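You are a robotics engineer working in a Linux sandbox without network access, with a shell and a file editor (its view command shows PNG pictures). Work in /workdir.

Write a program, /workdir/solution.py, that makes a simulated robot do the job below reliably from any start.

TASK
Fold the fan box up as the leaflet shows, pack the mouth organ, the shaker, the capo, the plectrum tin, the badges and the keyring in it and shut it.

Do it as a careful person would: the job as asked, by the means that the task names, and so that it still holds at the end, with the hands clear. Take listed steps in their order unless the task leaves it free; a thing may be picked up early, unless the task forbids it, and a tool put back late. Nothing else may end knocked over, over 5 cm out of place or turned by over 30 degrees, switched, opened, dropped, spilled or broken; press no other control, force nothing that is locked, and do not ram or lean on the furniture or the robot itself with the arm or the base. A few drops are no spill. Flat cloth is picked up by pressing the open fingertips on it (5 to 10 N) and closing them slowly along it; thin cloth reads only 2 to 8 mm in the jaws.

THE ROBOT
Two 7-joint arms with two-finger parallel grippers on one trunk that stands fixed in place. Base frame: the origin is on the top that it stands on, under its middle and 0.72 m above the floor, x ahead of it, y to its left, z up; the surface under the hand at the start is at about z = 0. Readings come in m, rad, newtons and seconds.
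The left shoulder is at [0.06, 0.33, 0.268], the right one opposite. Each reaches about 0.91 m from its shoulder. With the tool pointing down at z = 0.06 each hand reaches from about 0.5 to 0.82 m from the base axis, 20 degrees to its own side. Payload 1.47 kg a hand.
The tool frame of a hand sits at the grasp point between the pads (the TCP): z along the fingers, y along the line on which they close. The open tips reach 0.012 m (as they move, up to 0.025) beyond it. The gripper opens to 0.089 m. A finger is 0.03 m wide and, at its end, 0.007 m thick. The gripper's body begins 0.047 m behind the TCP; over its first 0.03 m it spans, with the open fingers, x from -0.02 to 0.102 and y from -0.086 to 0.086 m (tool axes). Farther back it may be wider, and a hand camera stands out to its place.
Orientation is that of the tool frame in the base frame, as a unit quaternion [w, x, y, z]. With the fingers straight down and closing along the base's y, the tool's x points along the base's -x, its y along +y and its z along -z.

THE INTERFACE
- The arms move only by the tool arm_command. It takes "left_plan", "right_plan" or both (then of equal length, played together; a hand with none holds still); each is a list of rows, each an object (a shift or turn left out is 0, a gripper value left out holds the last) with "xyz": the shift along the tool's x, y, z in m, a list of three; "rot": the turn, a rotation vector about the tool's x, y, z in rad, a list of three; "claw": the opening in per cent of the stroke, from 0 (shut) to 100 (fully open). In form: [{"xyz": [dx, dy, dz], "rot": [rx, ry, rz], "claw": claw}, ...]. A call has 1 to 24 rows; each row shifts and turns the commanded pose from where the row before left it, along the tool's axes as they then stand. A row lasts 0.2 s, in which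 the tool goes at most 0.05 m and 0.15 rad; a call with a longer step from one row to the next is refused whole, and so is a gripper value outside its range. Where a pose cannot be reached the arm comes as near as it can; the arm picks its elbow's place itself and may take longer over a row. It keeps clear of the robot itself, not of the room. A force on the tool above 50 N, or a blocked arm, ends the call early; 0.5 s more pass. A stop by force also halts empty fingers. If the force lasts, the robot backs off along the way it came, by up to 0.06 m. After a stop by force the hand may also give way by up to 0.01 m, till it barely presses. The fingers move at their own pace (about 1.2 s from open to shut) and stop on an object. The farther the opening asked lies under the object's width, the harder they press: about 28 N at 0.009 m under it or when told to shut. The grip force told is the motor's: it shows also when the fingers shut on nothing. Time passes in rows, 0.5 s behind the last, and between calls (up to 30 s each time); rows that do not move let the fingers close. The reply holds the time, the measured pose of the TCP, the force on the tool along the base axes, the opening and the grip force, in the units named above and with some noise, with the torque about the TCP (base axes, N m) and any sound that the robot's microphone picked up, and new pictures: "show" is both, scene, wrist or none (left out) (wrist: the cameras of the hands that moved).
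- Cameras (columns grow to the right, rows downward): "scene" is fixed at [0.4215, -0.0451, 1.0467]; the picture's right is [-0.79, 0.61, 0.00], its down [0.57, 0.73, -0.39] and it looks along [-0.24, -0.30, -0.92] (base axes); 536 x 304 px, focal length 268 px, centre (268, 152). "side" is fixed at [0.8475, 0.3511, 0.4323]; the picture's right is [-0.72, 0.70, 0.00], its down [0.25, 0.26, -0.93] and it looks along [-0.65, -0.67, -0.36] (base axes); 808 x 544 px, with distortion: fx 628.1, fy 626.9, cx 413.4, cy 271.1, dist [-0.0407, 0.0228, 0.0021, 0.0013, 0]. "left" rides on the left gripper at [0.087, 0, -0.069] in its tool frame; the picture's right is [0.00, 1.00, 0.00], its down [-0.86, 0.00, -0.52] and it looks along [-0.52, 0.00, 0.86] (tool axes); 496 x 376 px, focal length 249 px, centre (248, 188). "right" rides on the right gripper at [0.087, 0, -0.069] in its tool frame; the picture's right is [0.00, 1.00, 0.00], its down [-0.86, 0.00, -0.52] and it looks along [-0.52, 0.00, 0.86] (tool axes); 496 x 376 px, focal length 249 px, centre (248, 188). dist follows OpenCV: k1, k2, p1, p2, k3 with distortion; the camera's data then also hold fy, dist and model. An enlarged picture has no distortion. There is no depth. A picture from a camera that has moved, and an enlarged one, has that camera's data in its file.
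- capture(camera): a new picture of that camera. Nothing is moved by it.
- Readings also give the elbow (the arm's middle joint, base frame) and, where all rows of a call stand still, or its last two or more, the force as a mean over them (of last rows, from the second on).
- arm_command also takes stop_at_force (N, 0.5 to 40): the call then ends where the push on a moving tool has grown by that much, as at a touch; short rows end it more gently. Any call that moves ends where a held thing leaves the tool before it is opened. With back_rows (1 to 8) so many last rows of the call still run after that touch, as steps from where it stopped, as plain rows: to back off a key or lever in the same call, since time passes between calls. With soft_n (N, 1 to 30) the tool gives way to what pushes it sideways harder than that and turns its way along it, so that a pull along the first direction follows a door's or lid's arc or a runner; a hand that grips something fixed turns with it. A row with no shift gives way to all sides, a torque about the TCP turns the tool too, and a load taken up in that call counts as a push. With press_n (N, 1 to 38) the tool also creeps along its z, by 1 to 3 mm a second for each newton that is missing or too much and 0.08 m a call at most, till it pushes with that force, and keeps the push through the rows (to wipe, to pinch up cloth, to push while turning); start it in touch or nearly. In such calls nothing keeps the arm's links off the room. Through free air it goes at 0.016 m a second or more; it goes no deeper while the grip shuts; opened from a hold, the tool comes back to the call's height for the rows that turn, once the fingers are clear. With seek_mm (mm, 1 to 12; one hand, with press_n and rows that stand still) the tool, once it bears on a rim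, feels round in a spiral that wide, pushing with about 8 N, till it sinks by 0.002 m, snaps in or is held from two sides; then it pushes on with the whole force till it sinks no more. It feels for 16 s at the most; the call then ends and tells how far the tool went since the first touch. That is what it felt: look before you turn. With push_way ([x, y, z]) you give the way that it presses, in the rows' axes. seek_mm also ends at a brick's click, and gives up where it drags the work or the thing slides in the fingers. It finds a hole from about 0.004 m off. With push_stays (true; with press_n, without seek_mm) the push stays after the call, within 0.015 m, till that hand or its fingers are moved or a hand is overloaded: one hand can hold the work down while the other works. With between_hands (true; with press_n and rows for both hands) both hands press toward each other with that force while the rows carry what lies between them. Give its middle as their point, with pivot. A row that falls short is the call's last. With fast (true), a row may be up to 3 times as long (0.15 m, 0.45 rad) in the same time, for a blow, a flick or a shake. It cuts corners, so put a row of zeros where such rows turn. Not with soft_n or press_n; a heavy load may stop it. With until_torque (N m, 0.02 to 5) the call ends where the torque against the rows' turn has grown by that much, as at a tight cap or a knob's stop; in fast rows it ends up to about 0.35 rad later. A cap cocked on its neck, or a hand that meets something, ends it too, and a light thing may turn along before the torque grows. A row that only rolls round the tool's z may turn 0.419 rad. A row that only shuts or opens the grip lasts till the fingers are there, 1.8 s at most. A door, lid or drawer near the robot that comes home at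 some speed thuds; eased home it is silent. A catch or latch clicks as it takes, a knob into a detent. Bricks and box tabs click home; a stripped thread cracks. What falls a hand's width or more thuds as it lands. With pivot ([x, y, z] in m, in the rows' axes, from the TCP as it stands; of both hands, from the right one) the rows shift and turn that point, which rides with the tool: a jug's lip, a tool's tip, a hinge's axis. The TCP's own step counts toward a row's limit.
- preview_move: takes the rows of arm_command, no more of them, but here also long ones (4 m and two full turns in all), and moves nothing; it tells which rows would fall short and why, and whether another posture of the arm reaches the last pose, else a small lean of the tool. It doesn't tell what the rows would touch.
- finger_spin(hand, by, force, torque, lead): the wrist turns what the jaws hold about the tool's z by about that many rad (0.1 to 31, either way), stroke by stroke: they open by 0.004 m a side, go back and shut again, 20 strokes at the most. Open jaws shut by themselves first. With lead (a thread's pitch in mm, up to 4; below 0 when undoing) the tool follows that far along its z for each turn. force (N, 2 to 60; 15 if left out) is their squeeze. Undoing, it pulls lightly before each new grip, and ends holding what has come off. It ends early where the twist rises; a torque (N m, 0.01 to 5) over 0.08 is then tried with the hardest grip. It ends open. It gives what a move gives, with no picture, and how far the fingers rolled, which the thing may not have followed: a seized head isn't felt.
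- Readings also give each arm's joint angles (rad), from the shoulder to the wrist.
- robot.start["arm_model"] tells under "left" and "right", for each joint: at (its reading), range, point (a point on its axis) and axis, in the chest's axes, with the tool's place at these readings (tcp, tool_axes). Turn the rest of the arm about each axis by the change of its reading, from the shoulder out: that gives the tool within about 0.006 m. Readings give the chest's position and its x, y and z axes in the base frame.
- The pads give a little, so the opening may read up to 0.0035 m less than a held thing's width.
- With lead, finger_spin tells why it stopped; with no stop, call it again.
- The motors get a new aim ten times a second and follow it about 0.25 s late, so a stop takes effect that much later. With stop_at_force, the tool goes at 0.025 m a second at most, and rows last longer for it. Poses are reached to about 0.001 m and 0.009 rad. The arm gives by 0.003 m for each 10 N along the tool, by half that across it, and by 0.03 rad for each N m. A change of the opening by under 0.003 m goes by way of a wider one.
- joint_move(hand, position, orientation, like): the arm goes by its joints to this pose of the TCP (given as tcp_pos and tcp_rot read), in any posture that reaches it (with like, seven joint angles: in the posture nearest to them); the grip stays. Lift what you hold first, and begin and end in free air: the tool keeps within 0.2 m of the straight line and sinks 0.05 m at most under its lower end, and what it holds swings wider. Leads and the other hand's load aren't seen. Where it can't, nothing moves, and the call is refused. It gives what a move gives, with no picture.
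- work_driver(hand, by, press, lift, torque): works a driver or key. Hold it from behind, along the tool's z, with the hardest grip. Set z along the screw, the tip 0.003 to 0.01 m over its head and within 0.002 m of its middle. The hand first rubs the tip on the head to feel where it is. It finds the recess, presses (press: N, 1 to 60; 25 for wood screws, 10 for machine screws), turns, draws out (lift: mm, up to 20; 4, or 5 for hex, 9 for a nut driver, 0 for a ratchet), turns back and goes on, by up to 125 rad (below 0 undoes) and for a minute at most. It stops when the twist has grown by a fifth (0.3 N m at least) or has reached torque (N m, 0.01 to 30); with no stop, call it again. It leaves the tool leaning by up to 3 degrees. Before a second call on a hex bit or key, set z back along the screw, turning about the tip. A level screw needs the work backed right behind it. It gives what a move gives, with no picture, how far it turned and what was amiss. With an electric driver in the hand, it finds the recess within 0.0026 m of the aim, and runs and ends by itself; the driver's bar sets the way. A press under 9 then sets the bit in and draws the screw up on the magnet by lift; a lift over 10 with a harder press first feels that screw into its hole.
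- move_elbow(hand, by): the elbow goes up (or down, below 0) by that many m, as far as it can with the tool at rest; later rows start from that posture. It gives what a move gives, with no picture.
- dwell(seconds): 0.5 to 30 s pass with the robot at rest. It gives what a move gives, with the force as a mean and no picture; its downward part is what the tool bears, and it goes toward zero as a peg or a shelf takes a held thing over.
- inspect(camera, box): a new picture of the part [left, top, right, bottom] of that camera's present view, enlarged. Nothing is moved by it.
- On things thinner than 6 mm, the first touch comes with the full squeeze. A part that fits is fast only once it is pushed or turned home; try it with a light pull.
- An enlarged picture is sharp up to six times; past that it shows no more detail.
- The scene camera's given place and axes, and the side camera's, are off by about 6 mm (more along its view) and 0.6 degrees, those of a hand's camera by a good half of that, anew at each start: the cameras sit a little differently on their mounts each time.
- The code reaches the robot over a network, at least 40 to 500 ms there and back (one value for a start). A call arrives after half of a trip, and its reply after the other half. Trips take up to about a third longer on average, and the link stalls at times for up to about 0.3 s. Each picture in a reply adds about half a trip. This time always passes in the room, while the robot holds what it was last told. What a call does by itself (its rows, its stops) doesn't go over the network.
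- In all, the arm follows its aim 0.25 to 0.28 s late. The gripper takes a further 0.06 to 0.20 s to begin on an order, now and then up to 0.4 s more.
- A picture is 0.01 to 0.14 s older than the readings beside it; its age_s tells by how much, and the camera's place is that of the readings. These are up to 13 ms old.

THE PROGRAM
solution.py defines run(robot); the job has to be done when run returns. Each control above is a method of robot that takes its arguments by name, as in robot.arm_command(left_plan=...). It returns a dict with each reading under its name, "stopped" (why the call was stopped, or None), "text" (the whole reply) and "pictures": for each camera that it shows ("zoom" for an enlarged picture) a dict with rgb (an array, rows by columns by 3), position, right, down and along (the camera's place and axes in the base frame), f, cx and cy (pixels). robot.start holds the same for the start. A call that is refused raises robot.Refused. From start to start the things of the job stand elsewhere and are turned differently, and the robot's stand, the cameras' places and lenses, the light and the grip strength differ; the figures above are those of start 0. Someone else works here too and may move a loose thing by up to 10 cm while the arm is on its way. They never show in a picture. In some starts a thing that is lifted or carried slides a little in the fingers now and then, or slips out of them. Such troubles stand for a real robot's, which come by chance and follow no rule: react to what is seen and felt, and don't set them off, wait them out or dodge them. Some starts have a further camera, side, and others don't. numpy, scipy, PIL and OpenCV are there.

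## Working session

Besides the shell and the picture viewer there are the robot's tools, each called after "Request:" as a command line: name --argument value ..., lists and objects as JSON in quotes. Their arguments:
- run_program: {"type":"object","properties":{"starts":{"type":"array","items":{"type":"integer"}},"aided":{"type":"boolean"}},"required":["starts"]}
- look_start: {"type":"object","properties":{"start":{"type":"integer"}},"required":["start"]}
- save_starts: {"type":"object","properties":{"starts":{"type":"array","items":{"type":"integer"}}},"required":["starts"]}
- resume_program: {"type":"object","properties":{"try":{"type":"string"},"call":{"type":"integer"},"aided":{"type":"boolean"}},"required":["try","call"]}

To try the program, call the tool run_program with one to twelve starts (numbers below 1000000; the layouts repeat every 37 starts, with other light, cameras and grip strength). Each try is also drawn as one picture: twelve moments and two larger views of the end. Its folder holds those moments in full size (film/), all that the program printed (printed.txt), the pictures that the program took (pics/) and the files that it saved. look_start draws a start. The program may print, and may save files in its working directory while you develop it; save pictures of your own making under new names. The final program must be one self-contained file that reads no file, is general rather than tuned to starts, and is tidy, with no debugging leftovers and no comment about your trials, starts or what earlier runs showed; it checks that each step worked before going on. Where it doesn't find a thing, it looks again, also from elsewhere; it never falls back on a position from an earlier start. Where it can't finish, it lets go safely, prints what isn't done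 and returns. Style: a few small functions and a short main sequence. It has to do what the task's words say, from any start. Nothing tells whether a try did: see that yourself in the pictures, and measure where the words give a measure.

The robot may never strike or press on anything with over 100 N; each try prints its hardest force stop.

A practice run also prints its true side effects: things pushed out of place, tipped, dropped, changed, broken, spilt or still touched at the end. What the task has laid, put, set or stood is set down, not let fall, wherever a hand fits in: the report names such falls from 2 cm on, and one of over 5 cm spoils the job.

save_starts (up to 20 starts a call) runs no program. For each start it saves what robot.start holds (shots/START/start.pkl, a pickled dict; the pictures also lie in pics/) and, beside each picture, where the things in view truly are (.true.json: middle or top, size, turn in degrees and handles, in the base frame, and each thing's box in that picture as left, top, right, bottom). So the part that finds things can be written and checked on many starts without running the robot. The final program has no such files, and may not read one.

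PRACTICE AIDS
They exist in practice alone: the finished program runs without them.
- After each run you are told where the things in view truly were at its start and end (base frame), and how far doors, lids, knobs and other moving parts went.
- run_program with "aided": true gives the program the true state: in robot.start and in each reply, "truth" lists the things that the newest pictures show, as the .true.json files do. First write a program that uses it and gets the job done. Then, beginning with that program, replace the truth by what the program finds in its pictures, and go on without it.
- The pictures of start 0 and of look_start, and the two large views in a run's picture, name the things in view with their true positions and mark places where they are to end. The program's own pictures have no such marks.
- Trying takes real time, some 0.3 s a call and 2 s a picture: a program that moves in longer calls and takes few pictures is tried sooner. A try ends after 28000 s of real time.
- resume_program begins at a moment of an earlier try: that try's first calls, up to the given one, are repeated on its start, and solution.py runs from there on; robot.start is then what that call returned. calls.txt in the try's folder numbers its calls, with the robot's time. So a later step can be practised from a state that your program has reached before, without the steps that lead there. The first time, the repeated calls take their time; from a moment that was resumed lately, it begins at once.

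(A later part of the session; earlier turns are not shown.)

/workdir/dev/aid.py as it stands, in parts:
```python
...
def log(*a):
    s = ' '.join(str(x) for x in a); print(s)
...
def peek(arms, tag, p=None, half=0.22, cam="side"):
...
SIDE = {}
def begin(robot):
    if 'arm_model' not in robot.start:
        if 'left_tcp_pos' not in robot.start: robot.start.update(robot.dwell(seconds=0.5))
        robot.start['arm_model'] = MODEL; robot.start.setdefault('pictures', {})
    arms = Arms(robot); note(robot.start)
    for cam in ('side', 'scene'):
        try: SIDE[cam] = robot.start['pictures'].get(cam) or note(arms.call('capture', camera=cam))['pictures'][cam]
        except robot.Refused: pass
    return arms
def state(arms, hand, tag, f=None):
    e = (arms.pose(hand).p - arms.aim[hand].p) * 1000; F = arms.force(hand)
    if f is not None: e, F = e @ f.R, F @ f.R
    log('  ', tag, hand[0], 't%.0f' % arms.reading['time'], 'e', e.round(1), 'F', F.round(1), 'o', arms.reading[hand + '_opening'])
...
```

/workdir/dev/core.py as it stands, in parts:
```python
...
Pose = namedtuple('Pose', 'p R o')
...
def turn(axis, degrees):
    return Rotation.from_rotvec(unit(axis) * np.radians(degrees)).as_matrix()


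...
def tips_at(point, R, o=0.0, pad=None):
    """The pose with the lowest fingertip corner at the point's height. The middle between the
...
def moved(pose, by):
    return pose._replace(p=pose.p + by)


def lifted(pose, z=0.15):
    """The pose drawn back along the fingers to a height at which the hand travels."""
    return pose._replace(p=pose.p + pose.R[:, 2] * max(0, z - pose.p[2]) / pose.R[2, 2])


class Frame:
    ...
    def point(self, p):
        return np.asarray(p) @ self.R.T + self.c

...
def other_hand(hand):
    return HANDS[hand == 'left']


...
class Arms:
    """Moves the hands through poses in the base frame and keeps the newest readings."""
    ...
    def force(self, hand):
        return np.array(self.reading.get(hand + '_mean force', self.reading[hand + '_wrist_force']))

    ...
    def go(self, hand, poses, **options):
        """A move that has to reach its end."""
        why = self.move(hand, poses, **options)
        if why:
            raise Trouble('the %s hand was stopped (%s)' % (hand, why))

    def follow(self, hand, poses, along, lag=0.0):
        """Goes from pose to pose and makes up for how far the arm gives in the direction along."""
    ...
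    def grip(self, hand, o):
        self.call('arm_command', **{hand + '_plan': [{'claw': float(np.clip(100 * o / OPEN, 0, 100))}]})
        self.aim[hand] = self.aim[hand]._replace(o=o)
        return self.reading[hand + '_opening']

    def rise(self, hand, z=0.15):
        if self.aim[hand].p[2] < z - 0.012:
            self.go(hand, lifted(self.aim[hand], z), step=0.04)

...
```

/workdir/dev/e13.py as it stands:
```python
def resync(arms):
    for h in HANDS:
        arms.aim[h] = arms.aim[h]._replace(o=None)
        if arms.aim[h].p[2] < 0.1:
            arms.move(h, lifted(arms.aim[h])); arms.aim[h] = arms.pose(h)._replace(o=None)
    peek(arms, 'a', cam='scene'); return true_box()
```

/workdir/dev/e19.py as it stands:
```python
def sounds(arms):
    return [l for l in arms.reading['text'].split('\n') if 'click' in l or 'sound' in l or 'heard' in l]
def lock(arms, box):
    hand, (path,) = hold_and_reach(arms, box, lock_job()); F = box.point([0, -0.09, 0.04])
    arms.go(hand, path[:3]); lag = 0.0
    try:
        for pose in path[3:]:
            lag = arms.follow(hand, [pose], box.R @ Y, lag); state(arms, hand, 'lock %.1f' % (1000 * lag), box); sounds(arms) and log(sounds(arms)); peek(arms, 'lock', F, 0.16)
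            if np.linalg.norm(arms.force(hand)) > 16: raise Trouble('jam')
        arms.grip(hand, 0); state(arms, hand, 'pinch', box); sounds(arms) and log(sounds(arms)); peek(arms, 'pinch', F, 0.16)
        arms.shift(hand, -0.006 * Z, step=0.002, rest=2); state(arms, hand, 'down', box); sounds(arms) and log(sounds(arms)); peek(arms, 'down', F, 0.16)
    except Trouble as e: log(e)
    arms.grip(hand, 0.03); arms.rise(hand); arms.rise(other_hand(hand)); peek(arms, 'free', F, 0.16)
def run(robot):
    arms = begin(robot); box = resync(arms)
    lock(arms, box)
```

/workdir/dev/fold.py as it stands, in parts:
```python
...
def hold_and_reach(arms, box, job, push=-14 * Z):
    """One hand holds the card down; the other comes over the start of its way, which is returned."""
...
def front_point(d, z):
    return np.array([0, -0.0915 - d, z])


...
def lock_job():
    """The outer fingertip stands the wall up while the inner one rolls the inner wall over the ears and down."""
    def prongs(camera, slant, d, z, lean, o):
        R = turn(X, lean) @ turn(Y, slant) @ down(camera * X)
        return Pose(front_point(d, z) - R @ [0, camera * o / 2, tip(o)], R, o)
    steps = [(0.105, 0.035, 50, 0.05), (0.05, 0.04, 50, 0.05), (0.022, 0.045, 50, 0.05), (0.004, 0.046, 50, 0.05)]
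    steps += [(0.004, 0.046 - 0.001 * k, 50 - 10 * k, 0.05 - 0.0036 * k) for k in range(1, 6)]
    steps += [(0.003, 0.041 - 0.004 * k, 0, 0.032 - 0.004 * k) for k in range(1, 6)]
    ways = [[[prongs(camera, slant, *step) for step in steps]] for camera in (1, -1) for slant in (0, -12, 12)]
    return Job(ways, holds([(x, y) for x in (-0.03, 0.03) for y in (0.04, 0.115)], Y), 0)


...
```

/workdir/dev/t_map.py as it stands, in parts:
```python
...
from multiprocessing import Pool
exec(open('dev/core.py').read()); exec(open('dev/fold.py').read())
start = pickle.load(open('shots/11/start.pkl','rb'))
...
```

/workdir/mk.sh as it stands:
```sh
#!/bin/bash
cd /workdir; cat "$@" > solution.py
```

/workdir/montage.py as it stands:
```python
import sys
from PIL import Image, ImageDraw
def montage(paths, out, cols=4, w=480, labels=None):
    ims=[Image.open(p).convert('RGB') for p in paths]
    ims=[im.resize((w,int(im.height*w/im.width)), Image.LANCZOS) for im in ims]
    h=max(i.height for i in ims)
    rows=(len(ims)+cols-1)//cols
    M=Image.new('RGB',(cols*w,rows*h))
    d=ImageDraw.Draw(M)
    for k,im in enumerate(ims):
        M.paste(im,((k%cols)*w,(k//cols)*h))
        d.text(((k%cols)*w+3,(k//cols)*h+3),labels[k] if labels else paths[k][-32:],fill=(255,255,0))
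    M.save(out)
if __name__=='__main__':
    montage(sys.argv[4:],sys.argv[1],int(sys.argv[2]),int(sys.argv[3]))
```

```bash
cd /workdir && python montage.py pics/m.png 3 600 runs/046_start6/0370_lock.png runs/046_start6/0374_lock.png runs/046_start6/0376_lock.png runs/046_start6/0378_lock.png runs/046_start6/0380_lock.png runs/046_start6/0386_free.png
```

```text
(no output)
```

View /workdir/pics/m.png

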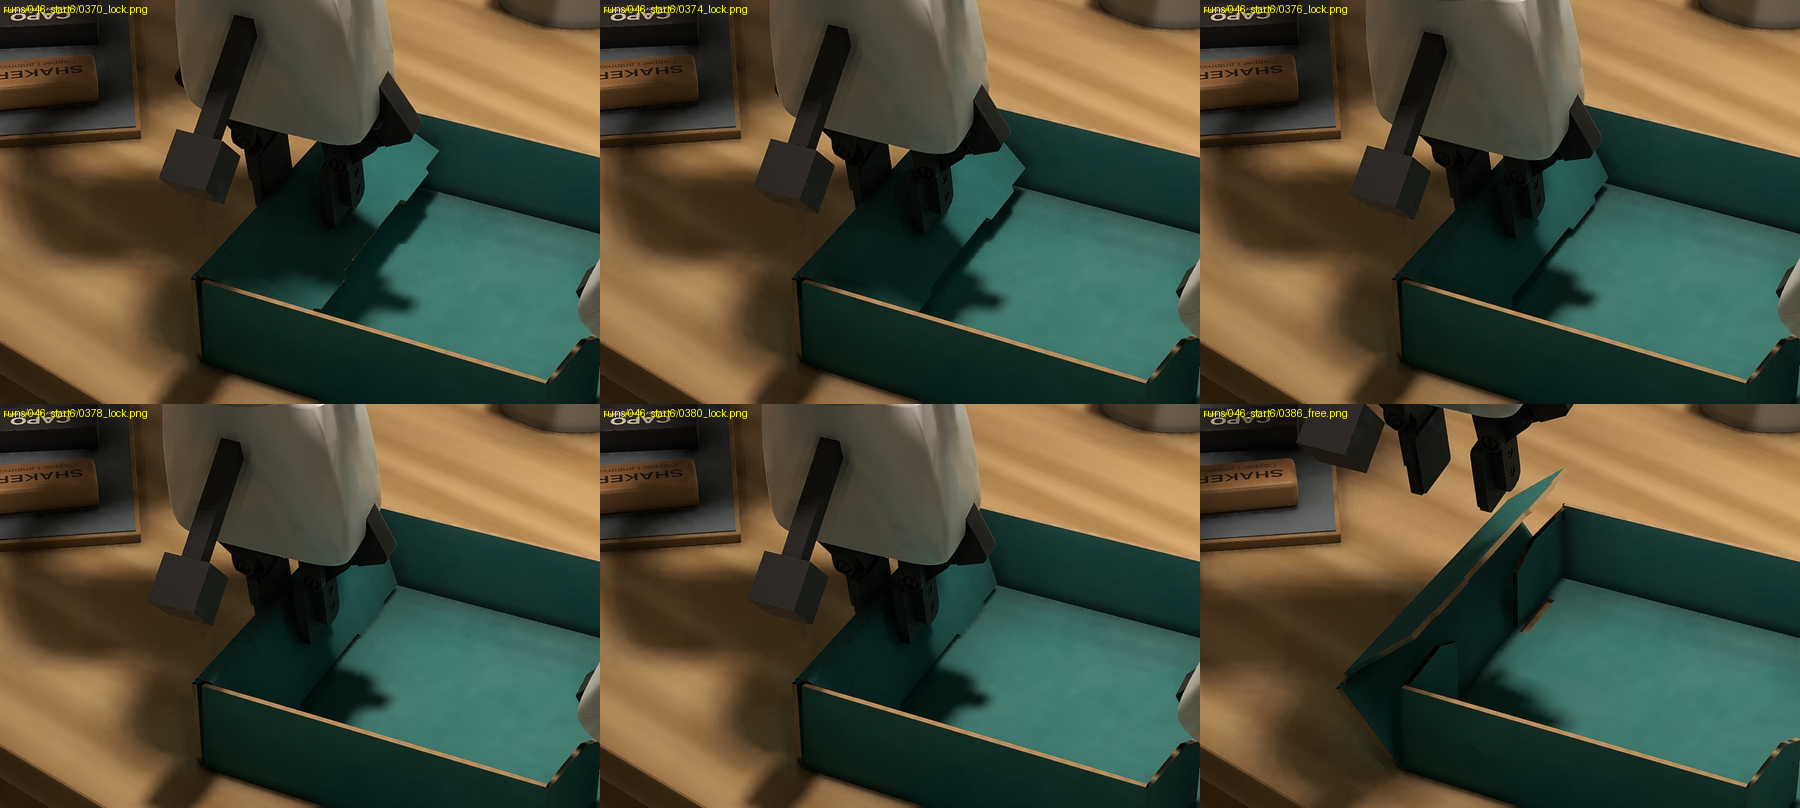

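```bash
cd /workdir && python - <<'E'
import re
s=open('dev/fold.py').read()
s=s.replace("""    steps += [(0.003, 0.041 - 0.004 * k, 0, 0.032 - 0.004 * k) for k in range(1, 6)]
""","""    steps += [(0.003, 0.037, 0, 0.028), (0.003, 0.033, 0, 0.025), (0.003, 0.028, 0, 0.024), (0.003, 0.022, 0, 0.024), (0.003, 0.016, 0, 0.024)]
    steps += [(0.003, 0.015, 0, o) for o in (0.02, 0.016, 0.012, 0.009)]
""")
open('dev/fold.py','w').write(s)
E
sed -i 's/> 16: raise/> 22: raise/' dev/e19.py; ./mk.sh dev/core.py dev/aid.py dev/fold.py dev/e13.py dev/e19.py
```

```text
(no output)
```

Request:
resume_program --try "runs/045_start6" --call 182 --aided true

```text
start 6: the program ran to its end; ended at 401 s after 49 calls; force stops 0; side effects: none; picture: runs/047_start6/film.png
truly, at the start (base frame, m): fan box middle [0.312, 0.184, 0.002], turned 51.0 degrees; mouth organ middle [0.229, -0.286, 0.019], turned -41.0 degrees; fan box inside top [0.311, 0.185, 0.003], turned 51.0 degrees; shaker middle [0.339, -0.169, 0.018], turned -40.0 degrees; capo middle [0.284, -0.228, 0.017], turned -45.0 degrees; plectrum tin middle [0.31, -0.361, 0.016], turned -46.0 degrees; badges middle [0.419, -0.244, 0.017], turned -43.0 degrees; keyring middle [0.364, -0.303, 0.018], turned -39.0 degrees; fan box left front ear middle [0.325, 0.015, 0.002], turned to -0.0 degrees (shut 90.0, open 0.0); fan box inner wall middle [0.447, 0.073, 0.002], turned to 0.0 degrees (shut 90.0, open 0.0); fan box wall top middle [0.425, 0.091, 0.002], turned to -0.0 degrees (shut 90.0, open 0.0); fan box front wall middle [0.403, 0.109, 0.002], turned to -0.0 degrees (shut 90.0, open 0.0); fan box left side middle [0.234, 0.09, 0.002], turned to 0.0 degrees (shut 90.0, open 0.0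); gift board middle [0.317, -0.258, 0.004], turned -43.0 degrees; lead tester power switch middle [0.025, -0.578, 0.122], turned to -0.0 degrees (shut 0.0, open 50.0); fan box right front ear middle [0.48, 0.203, 0.002], turned to -0.0 degrees (shut 90.0, open 0.0)
truly, at the end (base frame, m): fan box middle [0.352, 0.133, 0.002], turned 17.0 degrees; mouth organ middle [0.229, -0.286, 0.019], turned -41.0 degrees; fan box inside top [0.352, 0.134, 0.003], turned 17.0 degrees; shaker middle [0.339, -0.169, 0.018], turned -40.0 degrees; capo middle [0.284, -0.228, 0.017], turned -45.0 degrees; plectrum tin middle [0.31, -0.361, 0.016], turned -46.0 degrees; badges middle [0.419, -0.244, 0.017], turned -43.0 degrees; keyring middle [0.364, -0.303, 0.018], turned -39.0 degrees; fan box inner wall middle [0.381, 0.038, 0.059], turned to 47.3 degrees (shut 90.0, open 0.0); fan box wall top middle [0.388, 0.015, 0.045], turned to 55.4 degrees (shut 90.0, open 0.0); fan box right front ear middle [0.443, 0.067, 0.027], turned to 87.4 degrees (shut 90.0, open 0.0); fan box front wall middle [0.384, 0.03, 0.022], turned to 51.1 degrees (shut 90.0, open 0.0); fan box left front ear middle [0.314, 0.028, 0.027], turned to 87.5 degrees (shut 90.0, open 0.0); fan box right back ear middle [0.391, 0.24, 0.027], turned to 82.9 degrees (shut 90.0, open 0.0); fan box right lid wing middle [0.392, 0.388, 0.002], turned to 0.2 degrees (shut 90.0, open 0.0); fan box right side middle [0.445, 0.161, 0.027], turned to 90.2 degrees (shut 90.0, open 0.0)
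truly, parts that move: fan box left front ear turns from 90 (shut) to 0 (open) degrees: -0 at the start, -0 to 90.1 on the way, 87.5 at the end; fan box inner wall turns from 90 (shut) to 0 (open) degrees: 0 at the start, 0 to 81.7 on the way, 47.3 at the end; fan box wall top turns from 90 (shut) to 0 (open) degrees: -0 at the start, -0 to 97.6 on the way, 55.4 at the end; fan box front wall turns from 90 (shut) to 0 (open) degrees: -0 at the start, -0 to 88.8 on the way, 51.1 at the end; fan box left side turns from 90 (shut) to 0 (open) degrees: 0 at the start, 0 to 89.9 on the way, 89.9 at the end; lead tester power switch turns from 0 (shut) to 50 (open) degrees: -0 at the start, -0 to -0 on the way, -0 at the end; fan box right front ear turns from 90 (shut) to 0 (open) degrees: -0 at the start, -0 to 90.1 on the way, 87.4 at the end; fan box left back ear turns from 90 (shut) to 0 (open) degrees: 81.9 at the start, 81.8 to 81.9 on the way, 81.8 at the end
 e [ 0.  -0.9  0.9] F [-0.5 -2.9  0.7] o 0.05
   lock [0.342, 0.144] 14.0 fw=86 iw=2 lbe=82 lfe=89 rbe=83 rfe=89 wt=50
   lock 1.6 r t362 e [ 0.1 -1.6  0.1] F [-0.4 -1.2  0.9] o 0.0467
   lock [0.342, 0.144] 14.0 fw=86 iw=2 lbe=82 lfe=89 rbe=83 rfe=89 wt=63
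   lock 0.9 r t364 e [ 0.1 -0.9  0.2] F [-0.4 -0.7  1.3] o 0.0428
   lock [0.342, 0.144] 14.0 fw=88 iw=4 lbe=82 lfe=90 rbe=83 rfe=90 wt=74
   lock 0.9 r t367 e [ 0.  -0.9  0.8] F [ 0.6 -0.6  2.4] o 0.0397
   lock [0.342, 0.144] 14.0 fw=87 iw=6 lbe=82 lfe=89 rbe=83 rfe=89 wt=86
   lock 0.7 r t369 e [-0.3 -0.7  1.9] F [ 0.9 -0.7  3.5] o 0.0358
   lock [0.342, 0.144] 14.0 fw=87 iw=9 lbe=82 lfe=90 rbe=83 rfe=90 wt=96
   lock -0.6 r t371 e [-0.   0.6  2.8] F [-0.8  0.2  6.3] o 0.0333
   lock [0.342, 0.144] 14.0 fw=88 iw=19 lbe=82 lfe=90 rbe=83 rfe=90 wt=98
   lock -1.6 r t373 e [-0.3  1.6  4. ] F [0.  2.5 7.1] o 0.0298
   lock [0.342, 0.144] 14.0 fw=88 iw=27 lbe=82 lfe=90 rbe=83 rfe=90 wt=98
   lock -2.4 r t375 e [-0.4  2.4  4.5] F [1.4 4.1 5.5] o 0.026
   lock [0.342, 0.144] 14.0 fw=88 iw=38 lbe=82 lfe=90 rbe=83 rfe=90 wt=97
  stop right stopped in row 3 (right hand): the held thing left the tool; the commanded pose is now the measured one
   lock -1.2 r t378 e [0.1 1.2 3.5] F [-1.3  2.1  6.5] o 0.0243
   lock [0.342, 0.144] 14.0 fw=89 iw=52 lbe=82 lfe=90 rbe=83 rfe=90 wt=98
   lock 0.1 r t380 e [ 0.4 -0.1  1.9] F [0.4 2.5 5. ] o 0.0243
   lock [0.342, 0.144] 14.0 fw=89 iw=59 lbe=82 lfe=90 rbe=83 rfe=90 wt=98
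   lock 0.2 r t382 e [-0.4 -0.2  1.6] F [0.3 2.4 3.5] o 0.0243
   lock [0.342, 0.144] 14.0 fw=89 iw=62 lbe=82 lfe=90 rbe=83 rfe=90 wt=97
   lock -1.2 r t384 e [-0.5  1.2  2.2] F [-2.1  2.1  6.2] o 0.0237
   lock [0.342, 0.143] 14.0 fw=89 iw=63 lbe=82 lfe=90 rbe=83 rfe=90 wt=97
   lock -3.0 r t386 e [-0.4  3.   2.3] F [-0.9  4.5  4.9] o 0.0223
   lock [0.343, 0.142] 14.0 fw=89 iw=68 lbe=82 lfe=90 rbe=83 rfe=90 wt=93
   lock -3.0 r t388 e [-0.3  3.   2.5] F [-0.1  4.7  5.2] o 0.0208
   lock [0.343, 0.139] 14.0 fw=89 iw=76 lfe=90 rbe=83 rfe=90 wt=88
   lock -3.1 r t391 e [-0.4  3.1  2.6] F [0.7 4.6 4.4] o 0.0201
   lock [0.343, 0.138] 14.0 fw=89 iw=80 lfe=90 rbe=83 rfe=90 wt=85
   pinch r t392 e [-0.5  2.9  2.6] F [-0.1  4.6  4.2] o 0.0194
   pinch [0.343, 0.138] 14.0 fw=89 iw=80 lfe=90 rbe=83 rfe=90 wt=85
   down r t394 e [-0.4  2.7  8.6] F [-6.   0.7 18. ] o 0.0192
   down [0.343, 0.138] 14.0 fw=89 iw=82 lfe=90 rbe=83 rfe=90 wt=84
   free [0.352, 0.133] 17.0 fw=51 iw=47 lfe=88 rbe=83 rfe=87 rs=90 wt=55
```

```bash
cd /workdir && cat > dev/e22.py <<'E'
def sounds(arms):
    return [l for l in arms.reading['text'].split('\n') if 'click' in l or 'sound' in l or 'heard' in l]
def rolled(box, pose, about, degrees):
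    T = turn(box.R @ X, degrees); c = box.point(about)
    return Pose(c + T @ (pose.p - c), T @ pose.R, pose.o)
def lock(arms, box):
    hand, (path,) = hold_and_reach(arms, box, lock_job()); F = box.point([0, -0.09, 0.04])
    def show(tag): state(arms, hand, tag, box); sounds(arms) and log(sounds(arms)); peek(arms, tag, F, 0.16)
    arms.go(hand, path[:3]); lag = 0.0
    try:
        for pose in path[3:-4]:
            lag = arms.follow(hand, [pose], box.R @ Y, lag)
        show('low')
        low = path[-5]
        tilted = moved(rolled(box, low, front_point(0.002, 0.052), -10), box.R @ [0, 0.003, 0.003])._replace(o=0.03)
        arms.go(hand, tilted, rest=2); show('tilt')
        arms.grip(hand, 0); show('pinch')
        for k in range(1, 8):
            o = arms.reading[hand + '_opening']
            p = moved(rolled(box, low, front_point(0.002, 0.052), -10 + 2 * k), box.R @ [0, (o - low.o) / 2 - 0.001, 0.002])._replace(o=0)
            arms.go(hand, p, rest=2); show('roll%d' % k)
        arms.go(hand, moved(low, box.R @ [0, (arms.reading[hand + '_opening'] - low.o) / 2 - 0.001, 0.002])._replace(o=0), rest=2); show('back')
    except Trouble as e: log(e)
    arms.grip(hand, 0.03); arms.rise(hand); arms.rise(other_hand(hand)); peek(arms, 'free', F, 0.16)
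def run(robot):
    arms = begin(robot); box = resync(arms)
    lock(arms, box)
E
./mk.sh dev/core.py dev/aid.py dev/fold.py dev/e13.py dev/e22.py
```

```text
(no output)
```

Request:
resume_program --try "runs/045_start6" --call 182 --aided true

```text
start 6: the program ran to its end; ended at 399 s after 46 calls; force stops 0; side effects: none; picture: runs/048_start6/film.png
truly, at the start (base frame, m): fan box middle [0.312, 0.184, 0.002], turned 51.0 degrees; mouth organ middle [0.229, -0.286, 0.019], turned -41.0 degrees; fan box inside top [0.311, 0.185, 0.003], turned 51.0 degrees; shaker middle [0.339, -0.169, 0.018], turned -40.0 degrees; capo middle [0.284, -0.228, 0.017], turned -45.0 degrees; plectrum tin middle [0.31, -0.361, 0.016], turned -46.0 degrees; badges middle [0.419, -0.244, 0.017], turned -43.0 degrees; keyring middle [0.364, -0.303, 0.018], turned -39.0 degrees; fan box left front ear middle [0.325, 0.015, 0.002], turned to -0.0 degrees (shut 90.0, open 0.0); fan box inner wall middle [0.447, 0.073, 0.002], turned to 0.0 degrees (shut 90.0, open 0.0); fan box wall top middle [0.425, 0.091, 0.002], turned to -0.0 degrees (shut 90.0, open 0.0); fan box front wall middle [0.403, 0.109, 0.002], turned to -0.0 degrees (shut 90.0, open 0.0); fan box left side middle [0.234, 0.09, 0.002], turned to 0.0 degrees (shut 90.0, open 0.0); gift board middle [0.317, -0.258, 0.004], turned -43.0 degrees; lead tester power switch middle [0.025, -0.578, 0.122], turned to -0.0 degrees (shut 0.0, open 50.0); fan box right front ear middle [0.48, 0.203, 0.002], turned to -0.0 degrees (shut 90.0, open 0.0)
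truly, at the end (base frame, m): fan box middle [0.342, 0.144, 0.002], turned 14.0 degrees; mouth organ middle [0.229, -0.286, 0.019], turned -41.0 degrees; fan box inside top [0.342, 0.145, 0.003], turned 14.0 degrees; shaker middle [0.339, -0.169, 0.018], turned -40.0 degrees; capo middle [0.284, -0.228, 0.017], turned -45.0 degrees; plectrum tin middle [0.31, -0.361, 0.016], turned -46.0 degrees; badges middle [0.419, -0.244, 0.017], turned -43.0 degrees; keyring middle [0.364, -0.303, 0.018], turned -39.0 degrees; fan box wall top middle [0.364, 0.058, 0.053], turned to 75.0 degrees (shut 90.0, open 0.0); fan box inner wall middle [0.363, 0.062, 0.029], turned to 103.9 degrees (shut 90.0, open 0.0); fan box front wall middle [0.365, 0.055, 0.027], turned to 89.7 degrees (shut 90.0, open 0.0); fan box right front ear middle [0.429, 0.075, 0.027], turned to 89.6 degrees (shut 90.0, open 0.0); fan box right back ear middle [0.386, 0.249, 0.027], turned to 82.9 degrees (shut 90.0, open 0.0); fan box left front ear middle [0.299, 0.042, 0.027], turned to 89.6 degrees (shut 90.0, open 0.0); fan box right lid wing middle [0.394, 0.397, 0.002], turned to 0.1 degrees (shut 90.0, open 0.0); fan box right side middle [0.436, 0.168, 0.027], turned to 90.1 degrees (shut 90.0, open 0.0)
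truly, parts that move: fan box left front ear turns from 90 (shut) to 0 (open) degrees: -0 at the start, -0 to 90.1 on the way, 89.6 at the end; fan box inner wall turns from 90 (shut) to 0 (open) degrees: 0 at the start, 0 to 112.5 on the way, 103.9 at the end; fan box wall top turns from 90 (shut) to 0 (open) degrees: -0 at the start, -0 to 97.5 on the way, 75 at the end; fan box front wall turns from 90 (shut) to 0 (open) degrees: -0 at the start, -0 to 90.5 on the way, 89.7 at the end; fan box left side turns from 90 (shut) to 0 (open) degrees: 0 at the start, 0 to 89.9 on the way, 89.9 at the end; lead tester power switch turns from 0 (shut) to 50 (open) degrees: -0 at the start, -0 to -0 on the way, -0 at the end; fan box right front ear turns from 90 (shut) to 0 (open) degrees: -0 at the start, -0 to 90.1 on the way, 89.6 at the end; fan box left back ear turns from 90 (shut) to 0 (open) degrees: 81.9 at the start, 81.9 to 81.9 on the way, 81.9 at the end
   a [0.342, 0.144] 14.0 fw=38 iw=2 lbe=82 lfe=86 ls=90 rfe=86 wt=49
  plan right 2 38 room 0.088
   low r t374 e [-0.6  0.5  3. ] F [0.4 2.3 3.8] o 0.024
   low [0.342, 0.144] 14.0 fw=89 iw=62 lbe=82 lfe=90 rbe=83 rfe=90 wt=97
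   tilt r t377 e [-0.4  0.8  1.6] F [-0.5  3.4  2.5] o 0.0307
   tilt [0.342, 0.144] 14.0 fw=89 iw=62 lbe=82 lfe=90 rbe=83 rfe=90 wt=97
   pinch r t379 e [ 0.6 -3.8  3.2] F [-2.4 -0.7  5.1] o 0.0138
   pinch [0.342, 0.145] 14.0 fw=90 iw=111 lbe=82 lfe=90 rbe=83 rfe=90 wt=69
   roll1 r t381 e [0.2 3.7 3.5] F [-0.5  4.5  4.3] o 0.0126
   roll1 [0.342, 0.145] 14.0 fw=90 iw=111 lbe=82 lfe=90 rbe=83 rfe=90 wt=69
   roll2 r t383 e [0.3 3.5 3.1] F [-0.5  5.2  4.4] o 0.0122
   roll2 [0.342, 0.145] 14.0 fw=90 iw=112 lbe=82 lfe=90 rbe=83 rfe=90 wt=68
   roll3 r t385 e [0.5 2.8 2.7] F [0.5 4.1 4. ] o 0.0101
   roll3 [0.343, 0.144] 14.0 fw=90 iw=112 lbe=82 lfe=90 rbe=83 rfe=90 wt=68
   roll4 r t387 e [0.3 2.9 2. ] F [2.1 4.9 2.1] o 0.009
   roll4 [0.343, 0.144] 14.0 fw=90 iw=112 lbe=82 lfe=90 rbe=83 rfe=90 wt=68
   roll5 r t388 e [0.  2.2 1.9] F [0.5 4.4 3.7] o 0.009
   roll5 [0.343, 0.144] 14.0 fw=90 iw=112 lbe=82 lfe=90 rbe=83 rfe=90 wt=68
   roll6 r t390 e [-0.1  1.1  1.3] F [1.  4.4 1.5] o 0.0094
   roll6 [0.343, 0.143] 14.0 fw=90 iw=112 lbe=82 lfe=90 rbe=83 rfe=90 wt=68
   roll7 r t392 e [-0.1 -0.2  1. ] F [-0.2  2.3  3. ] o 0.0105
   roll7 [0.343, 0.143] 14.0 fw=90 iw=112 lbe=82 lfe=90 rbe=83 rfe=90 wt=67
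   back r t394 e [-0.3  0.6  1.6] F [1.  3.3 2.1] o 0.0092
   back [0.342, 0.143] 14.0 fw=90 iw=110 lbe=82 lfe=90 rbe=83 rfe=90 wt=70
   free [0.342, 0.144] 14.0 fw=90 iw=104 lfe=90 rbe=83 rfe=90 rs=90 wt=75
```

```bash
cd /workdir && ls runs/048_start6; python montage.py pics/m.png 2 800 runs/048_start6/0377_tilt.png runs/048_start6/0379_pinch.png runs/048_start6/0394_back.png runs/048_start6/0399_free.png; tail -22 runs/048_start6/calls.txt | cut -c1-200
```

```text
0338_a.png
0373_low.png
0376_tilt.png
0378_pinch.png
0380_roll1.png
0382_roll2.png
0384_roll3.png
0386_roll4.png
0388_roll5.png
0390_roll6.png
0392_roll7.png
0394_back.png
0399_free.png
calls.txt
film
film.png
pics
printed.txt
solution.py
207 378.7 s arm_command
208 378.9 s inspect
209 380.7 s arm_command
210 380.8 s inspect
211 382.6 s arm_command
212 382.8 s inspect
213 384.6 s arm_command
214 384.7 s inspect
215 386.6 s arm_command
216 386.7 s inspect
217 388.5 s arm_command
218 388.7 s inspect
219 390.4 s arm_command
220 390.6 s inspect
221 392.4 s arm_command
222 392.5 s inspect
223 394.3 s arm_command
224 394.5 s inspect
225 396.3 s arm_command
226 397.6 s arm_command
227 399.1 s arm_command
228 399.2 s inspectTraceback (most recent call last):
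  File "/workdir/montage.py", line 15, in <module>
    montage(sys.argv[4:],sys.argv[1],int(sys.argv[2]),int(sys.argv[3]))
    ~~~~~~~^^^^^^^^^^^^^^^^^^^^^^^^^^^^^^^^^^^^^^^^^^^^^^^^^^^^^^^^^^^^
  File "/workdir/montage.py", line 4, in montage
    ims=[Image.open(p).convert('RGB') for p in paths]
         ~~~~~~~~~~^^^
    fp = builtins.open(filename, "rb")
FileNotFoundError: [Errno 2] No such file or directory: 'runs/048_start6/0377_tilt.png'
```

View /workdir/pics/m.png

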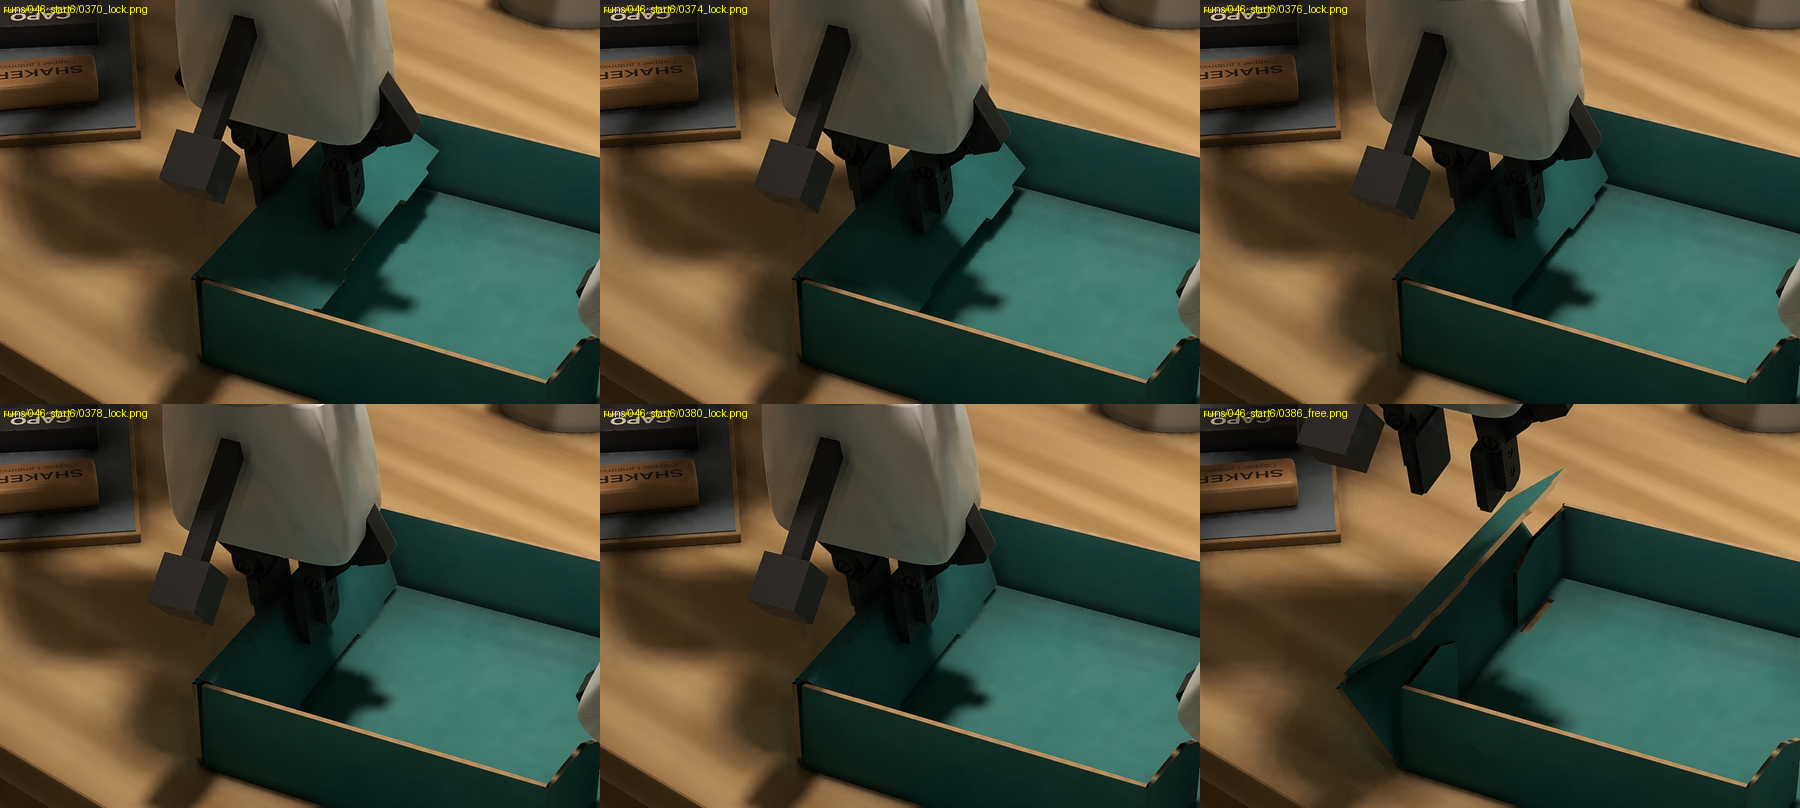

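```bash
cd /workdir && python montage.py pics/m.png 2 800 runs/048_start6/0376_tilt.png runs/048_start6/0378_pinch.png runs/048_start6/0394_back.png runs/048_start6/0399_free.png
python - <<'E'
s=open('dev/aid.py').read()
s=s.replace("def begin(robot):\n","""_call = Arms.call
def _loud(self, control, **kw):
    r = _call(self, control, **kw)
    for l in r.get('text', '').split('\\n'):
        if any(w in l for w in ('click', 'thud', 'sound', 'heard', 'microphone', 'crack')): log('  SOUND t%.0f' % r.get('time', 0), l[:200])
    return r
Arms.call = _loud
def begin(robot):
""")
open('dev/aid.py','w').write(s)
E
cat > dev/e22.py <<'E'
def rolled(box, pose, about, degrees):
    T = turn(box.R @ X, degrees); c = box.point(about)
    return Pose(c + T @ (pose.p - c), T @ pose.R, pose.o)
def lock(arms, box):
    hand, (path,) = hold_and_reach(arms, box, lock_job()); F = box.point([0, -0.09, 0.04])
    def show(tag): state(arms, hand, tag, box); peek(arms, tag, F, 0.16)
    arms.go(hand, path[:3]); lag = 0.0
    try:
        for pose in path[3:-4]:
            lag = arms.follow(hand, [pose], box.R @ Y, lag)
        show('low')
        low = path[-5]
        tilted = moved(rolled(box, low, front_point(0.002, 0.052), -10), box.R @ [0, 0.003, 0.003])._replace(o=0.03)
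        arms.go(hand, tilted, rest=2); show('tilt')
        arms.grip(hand, 0); show('pinch'); log(arms.reading['text'])
        arms.grip(hand, 0.03); show('open')
        top = tips_at(box.point([0, -0.086, 0.055]), low.R)
        arms.go(hand, lifted(top, 0.1)._replace(o=0.03)); arms.grip(hand, 0)
        arms.go(hand, moved(top, 0.005 * Z), rest=2)
        for k in range(6):
            arms.go(hand, moved(top, -0.002 * k * Z), rest=2); show('seat')
            if arms.force(hand)[2] > 25: break
    except Trouble as e: log(e)
    arms.rise(hand); arms.rise(other_hand(hand)); peek(arms, 'free', F, 0.16)
def run(robot):
    arms = begin(robot); box = resync(arms)
    lock(arms, box)
E
./mk.sh dev/core.py dev/aid.py dev/fold.py dev/e13.py dev/e22.py
```

```text
(no output)
```

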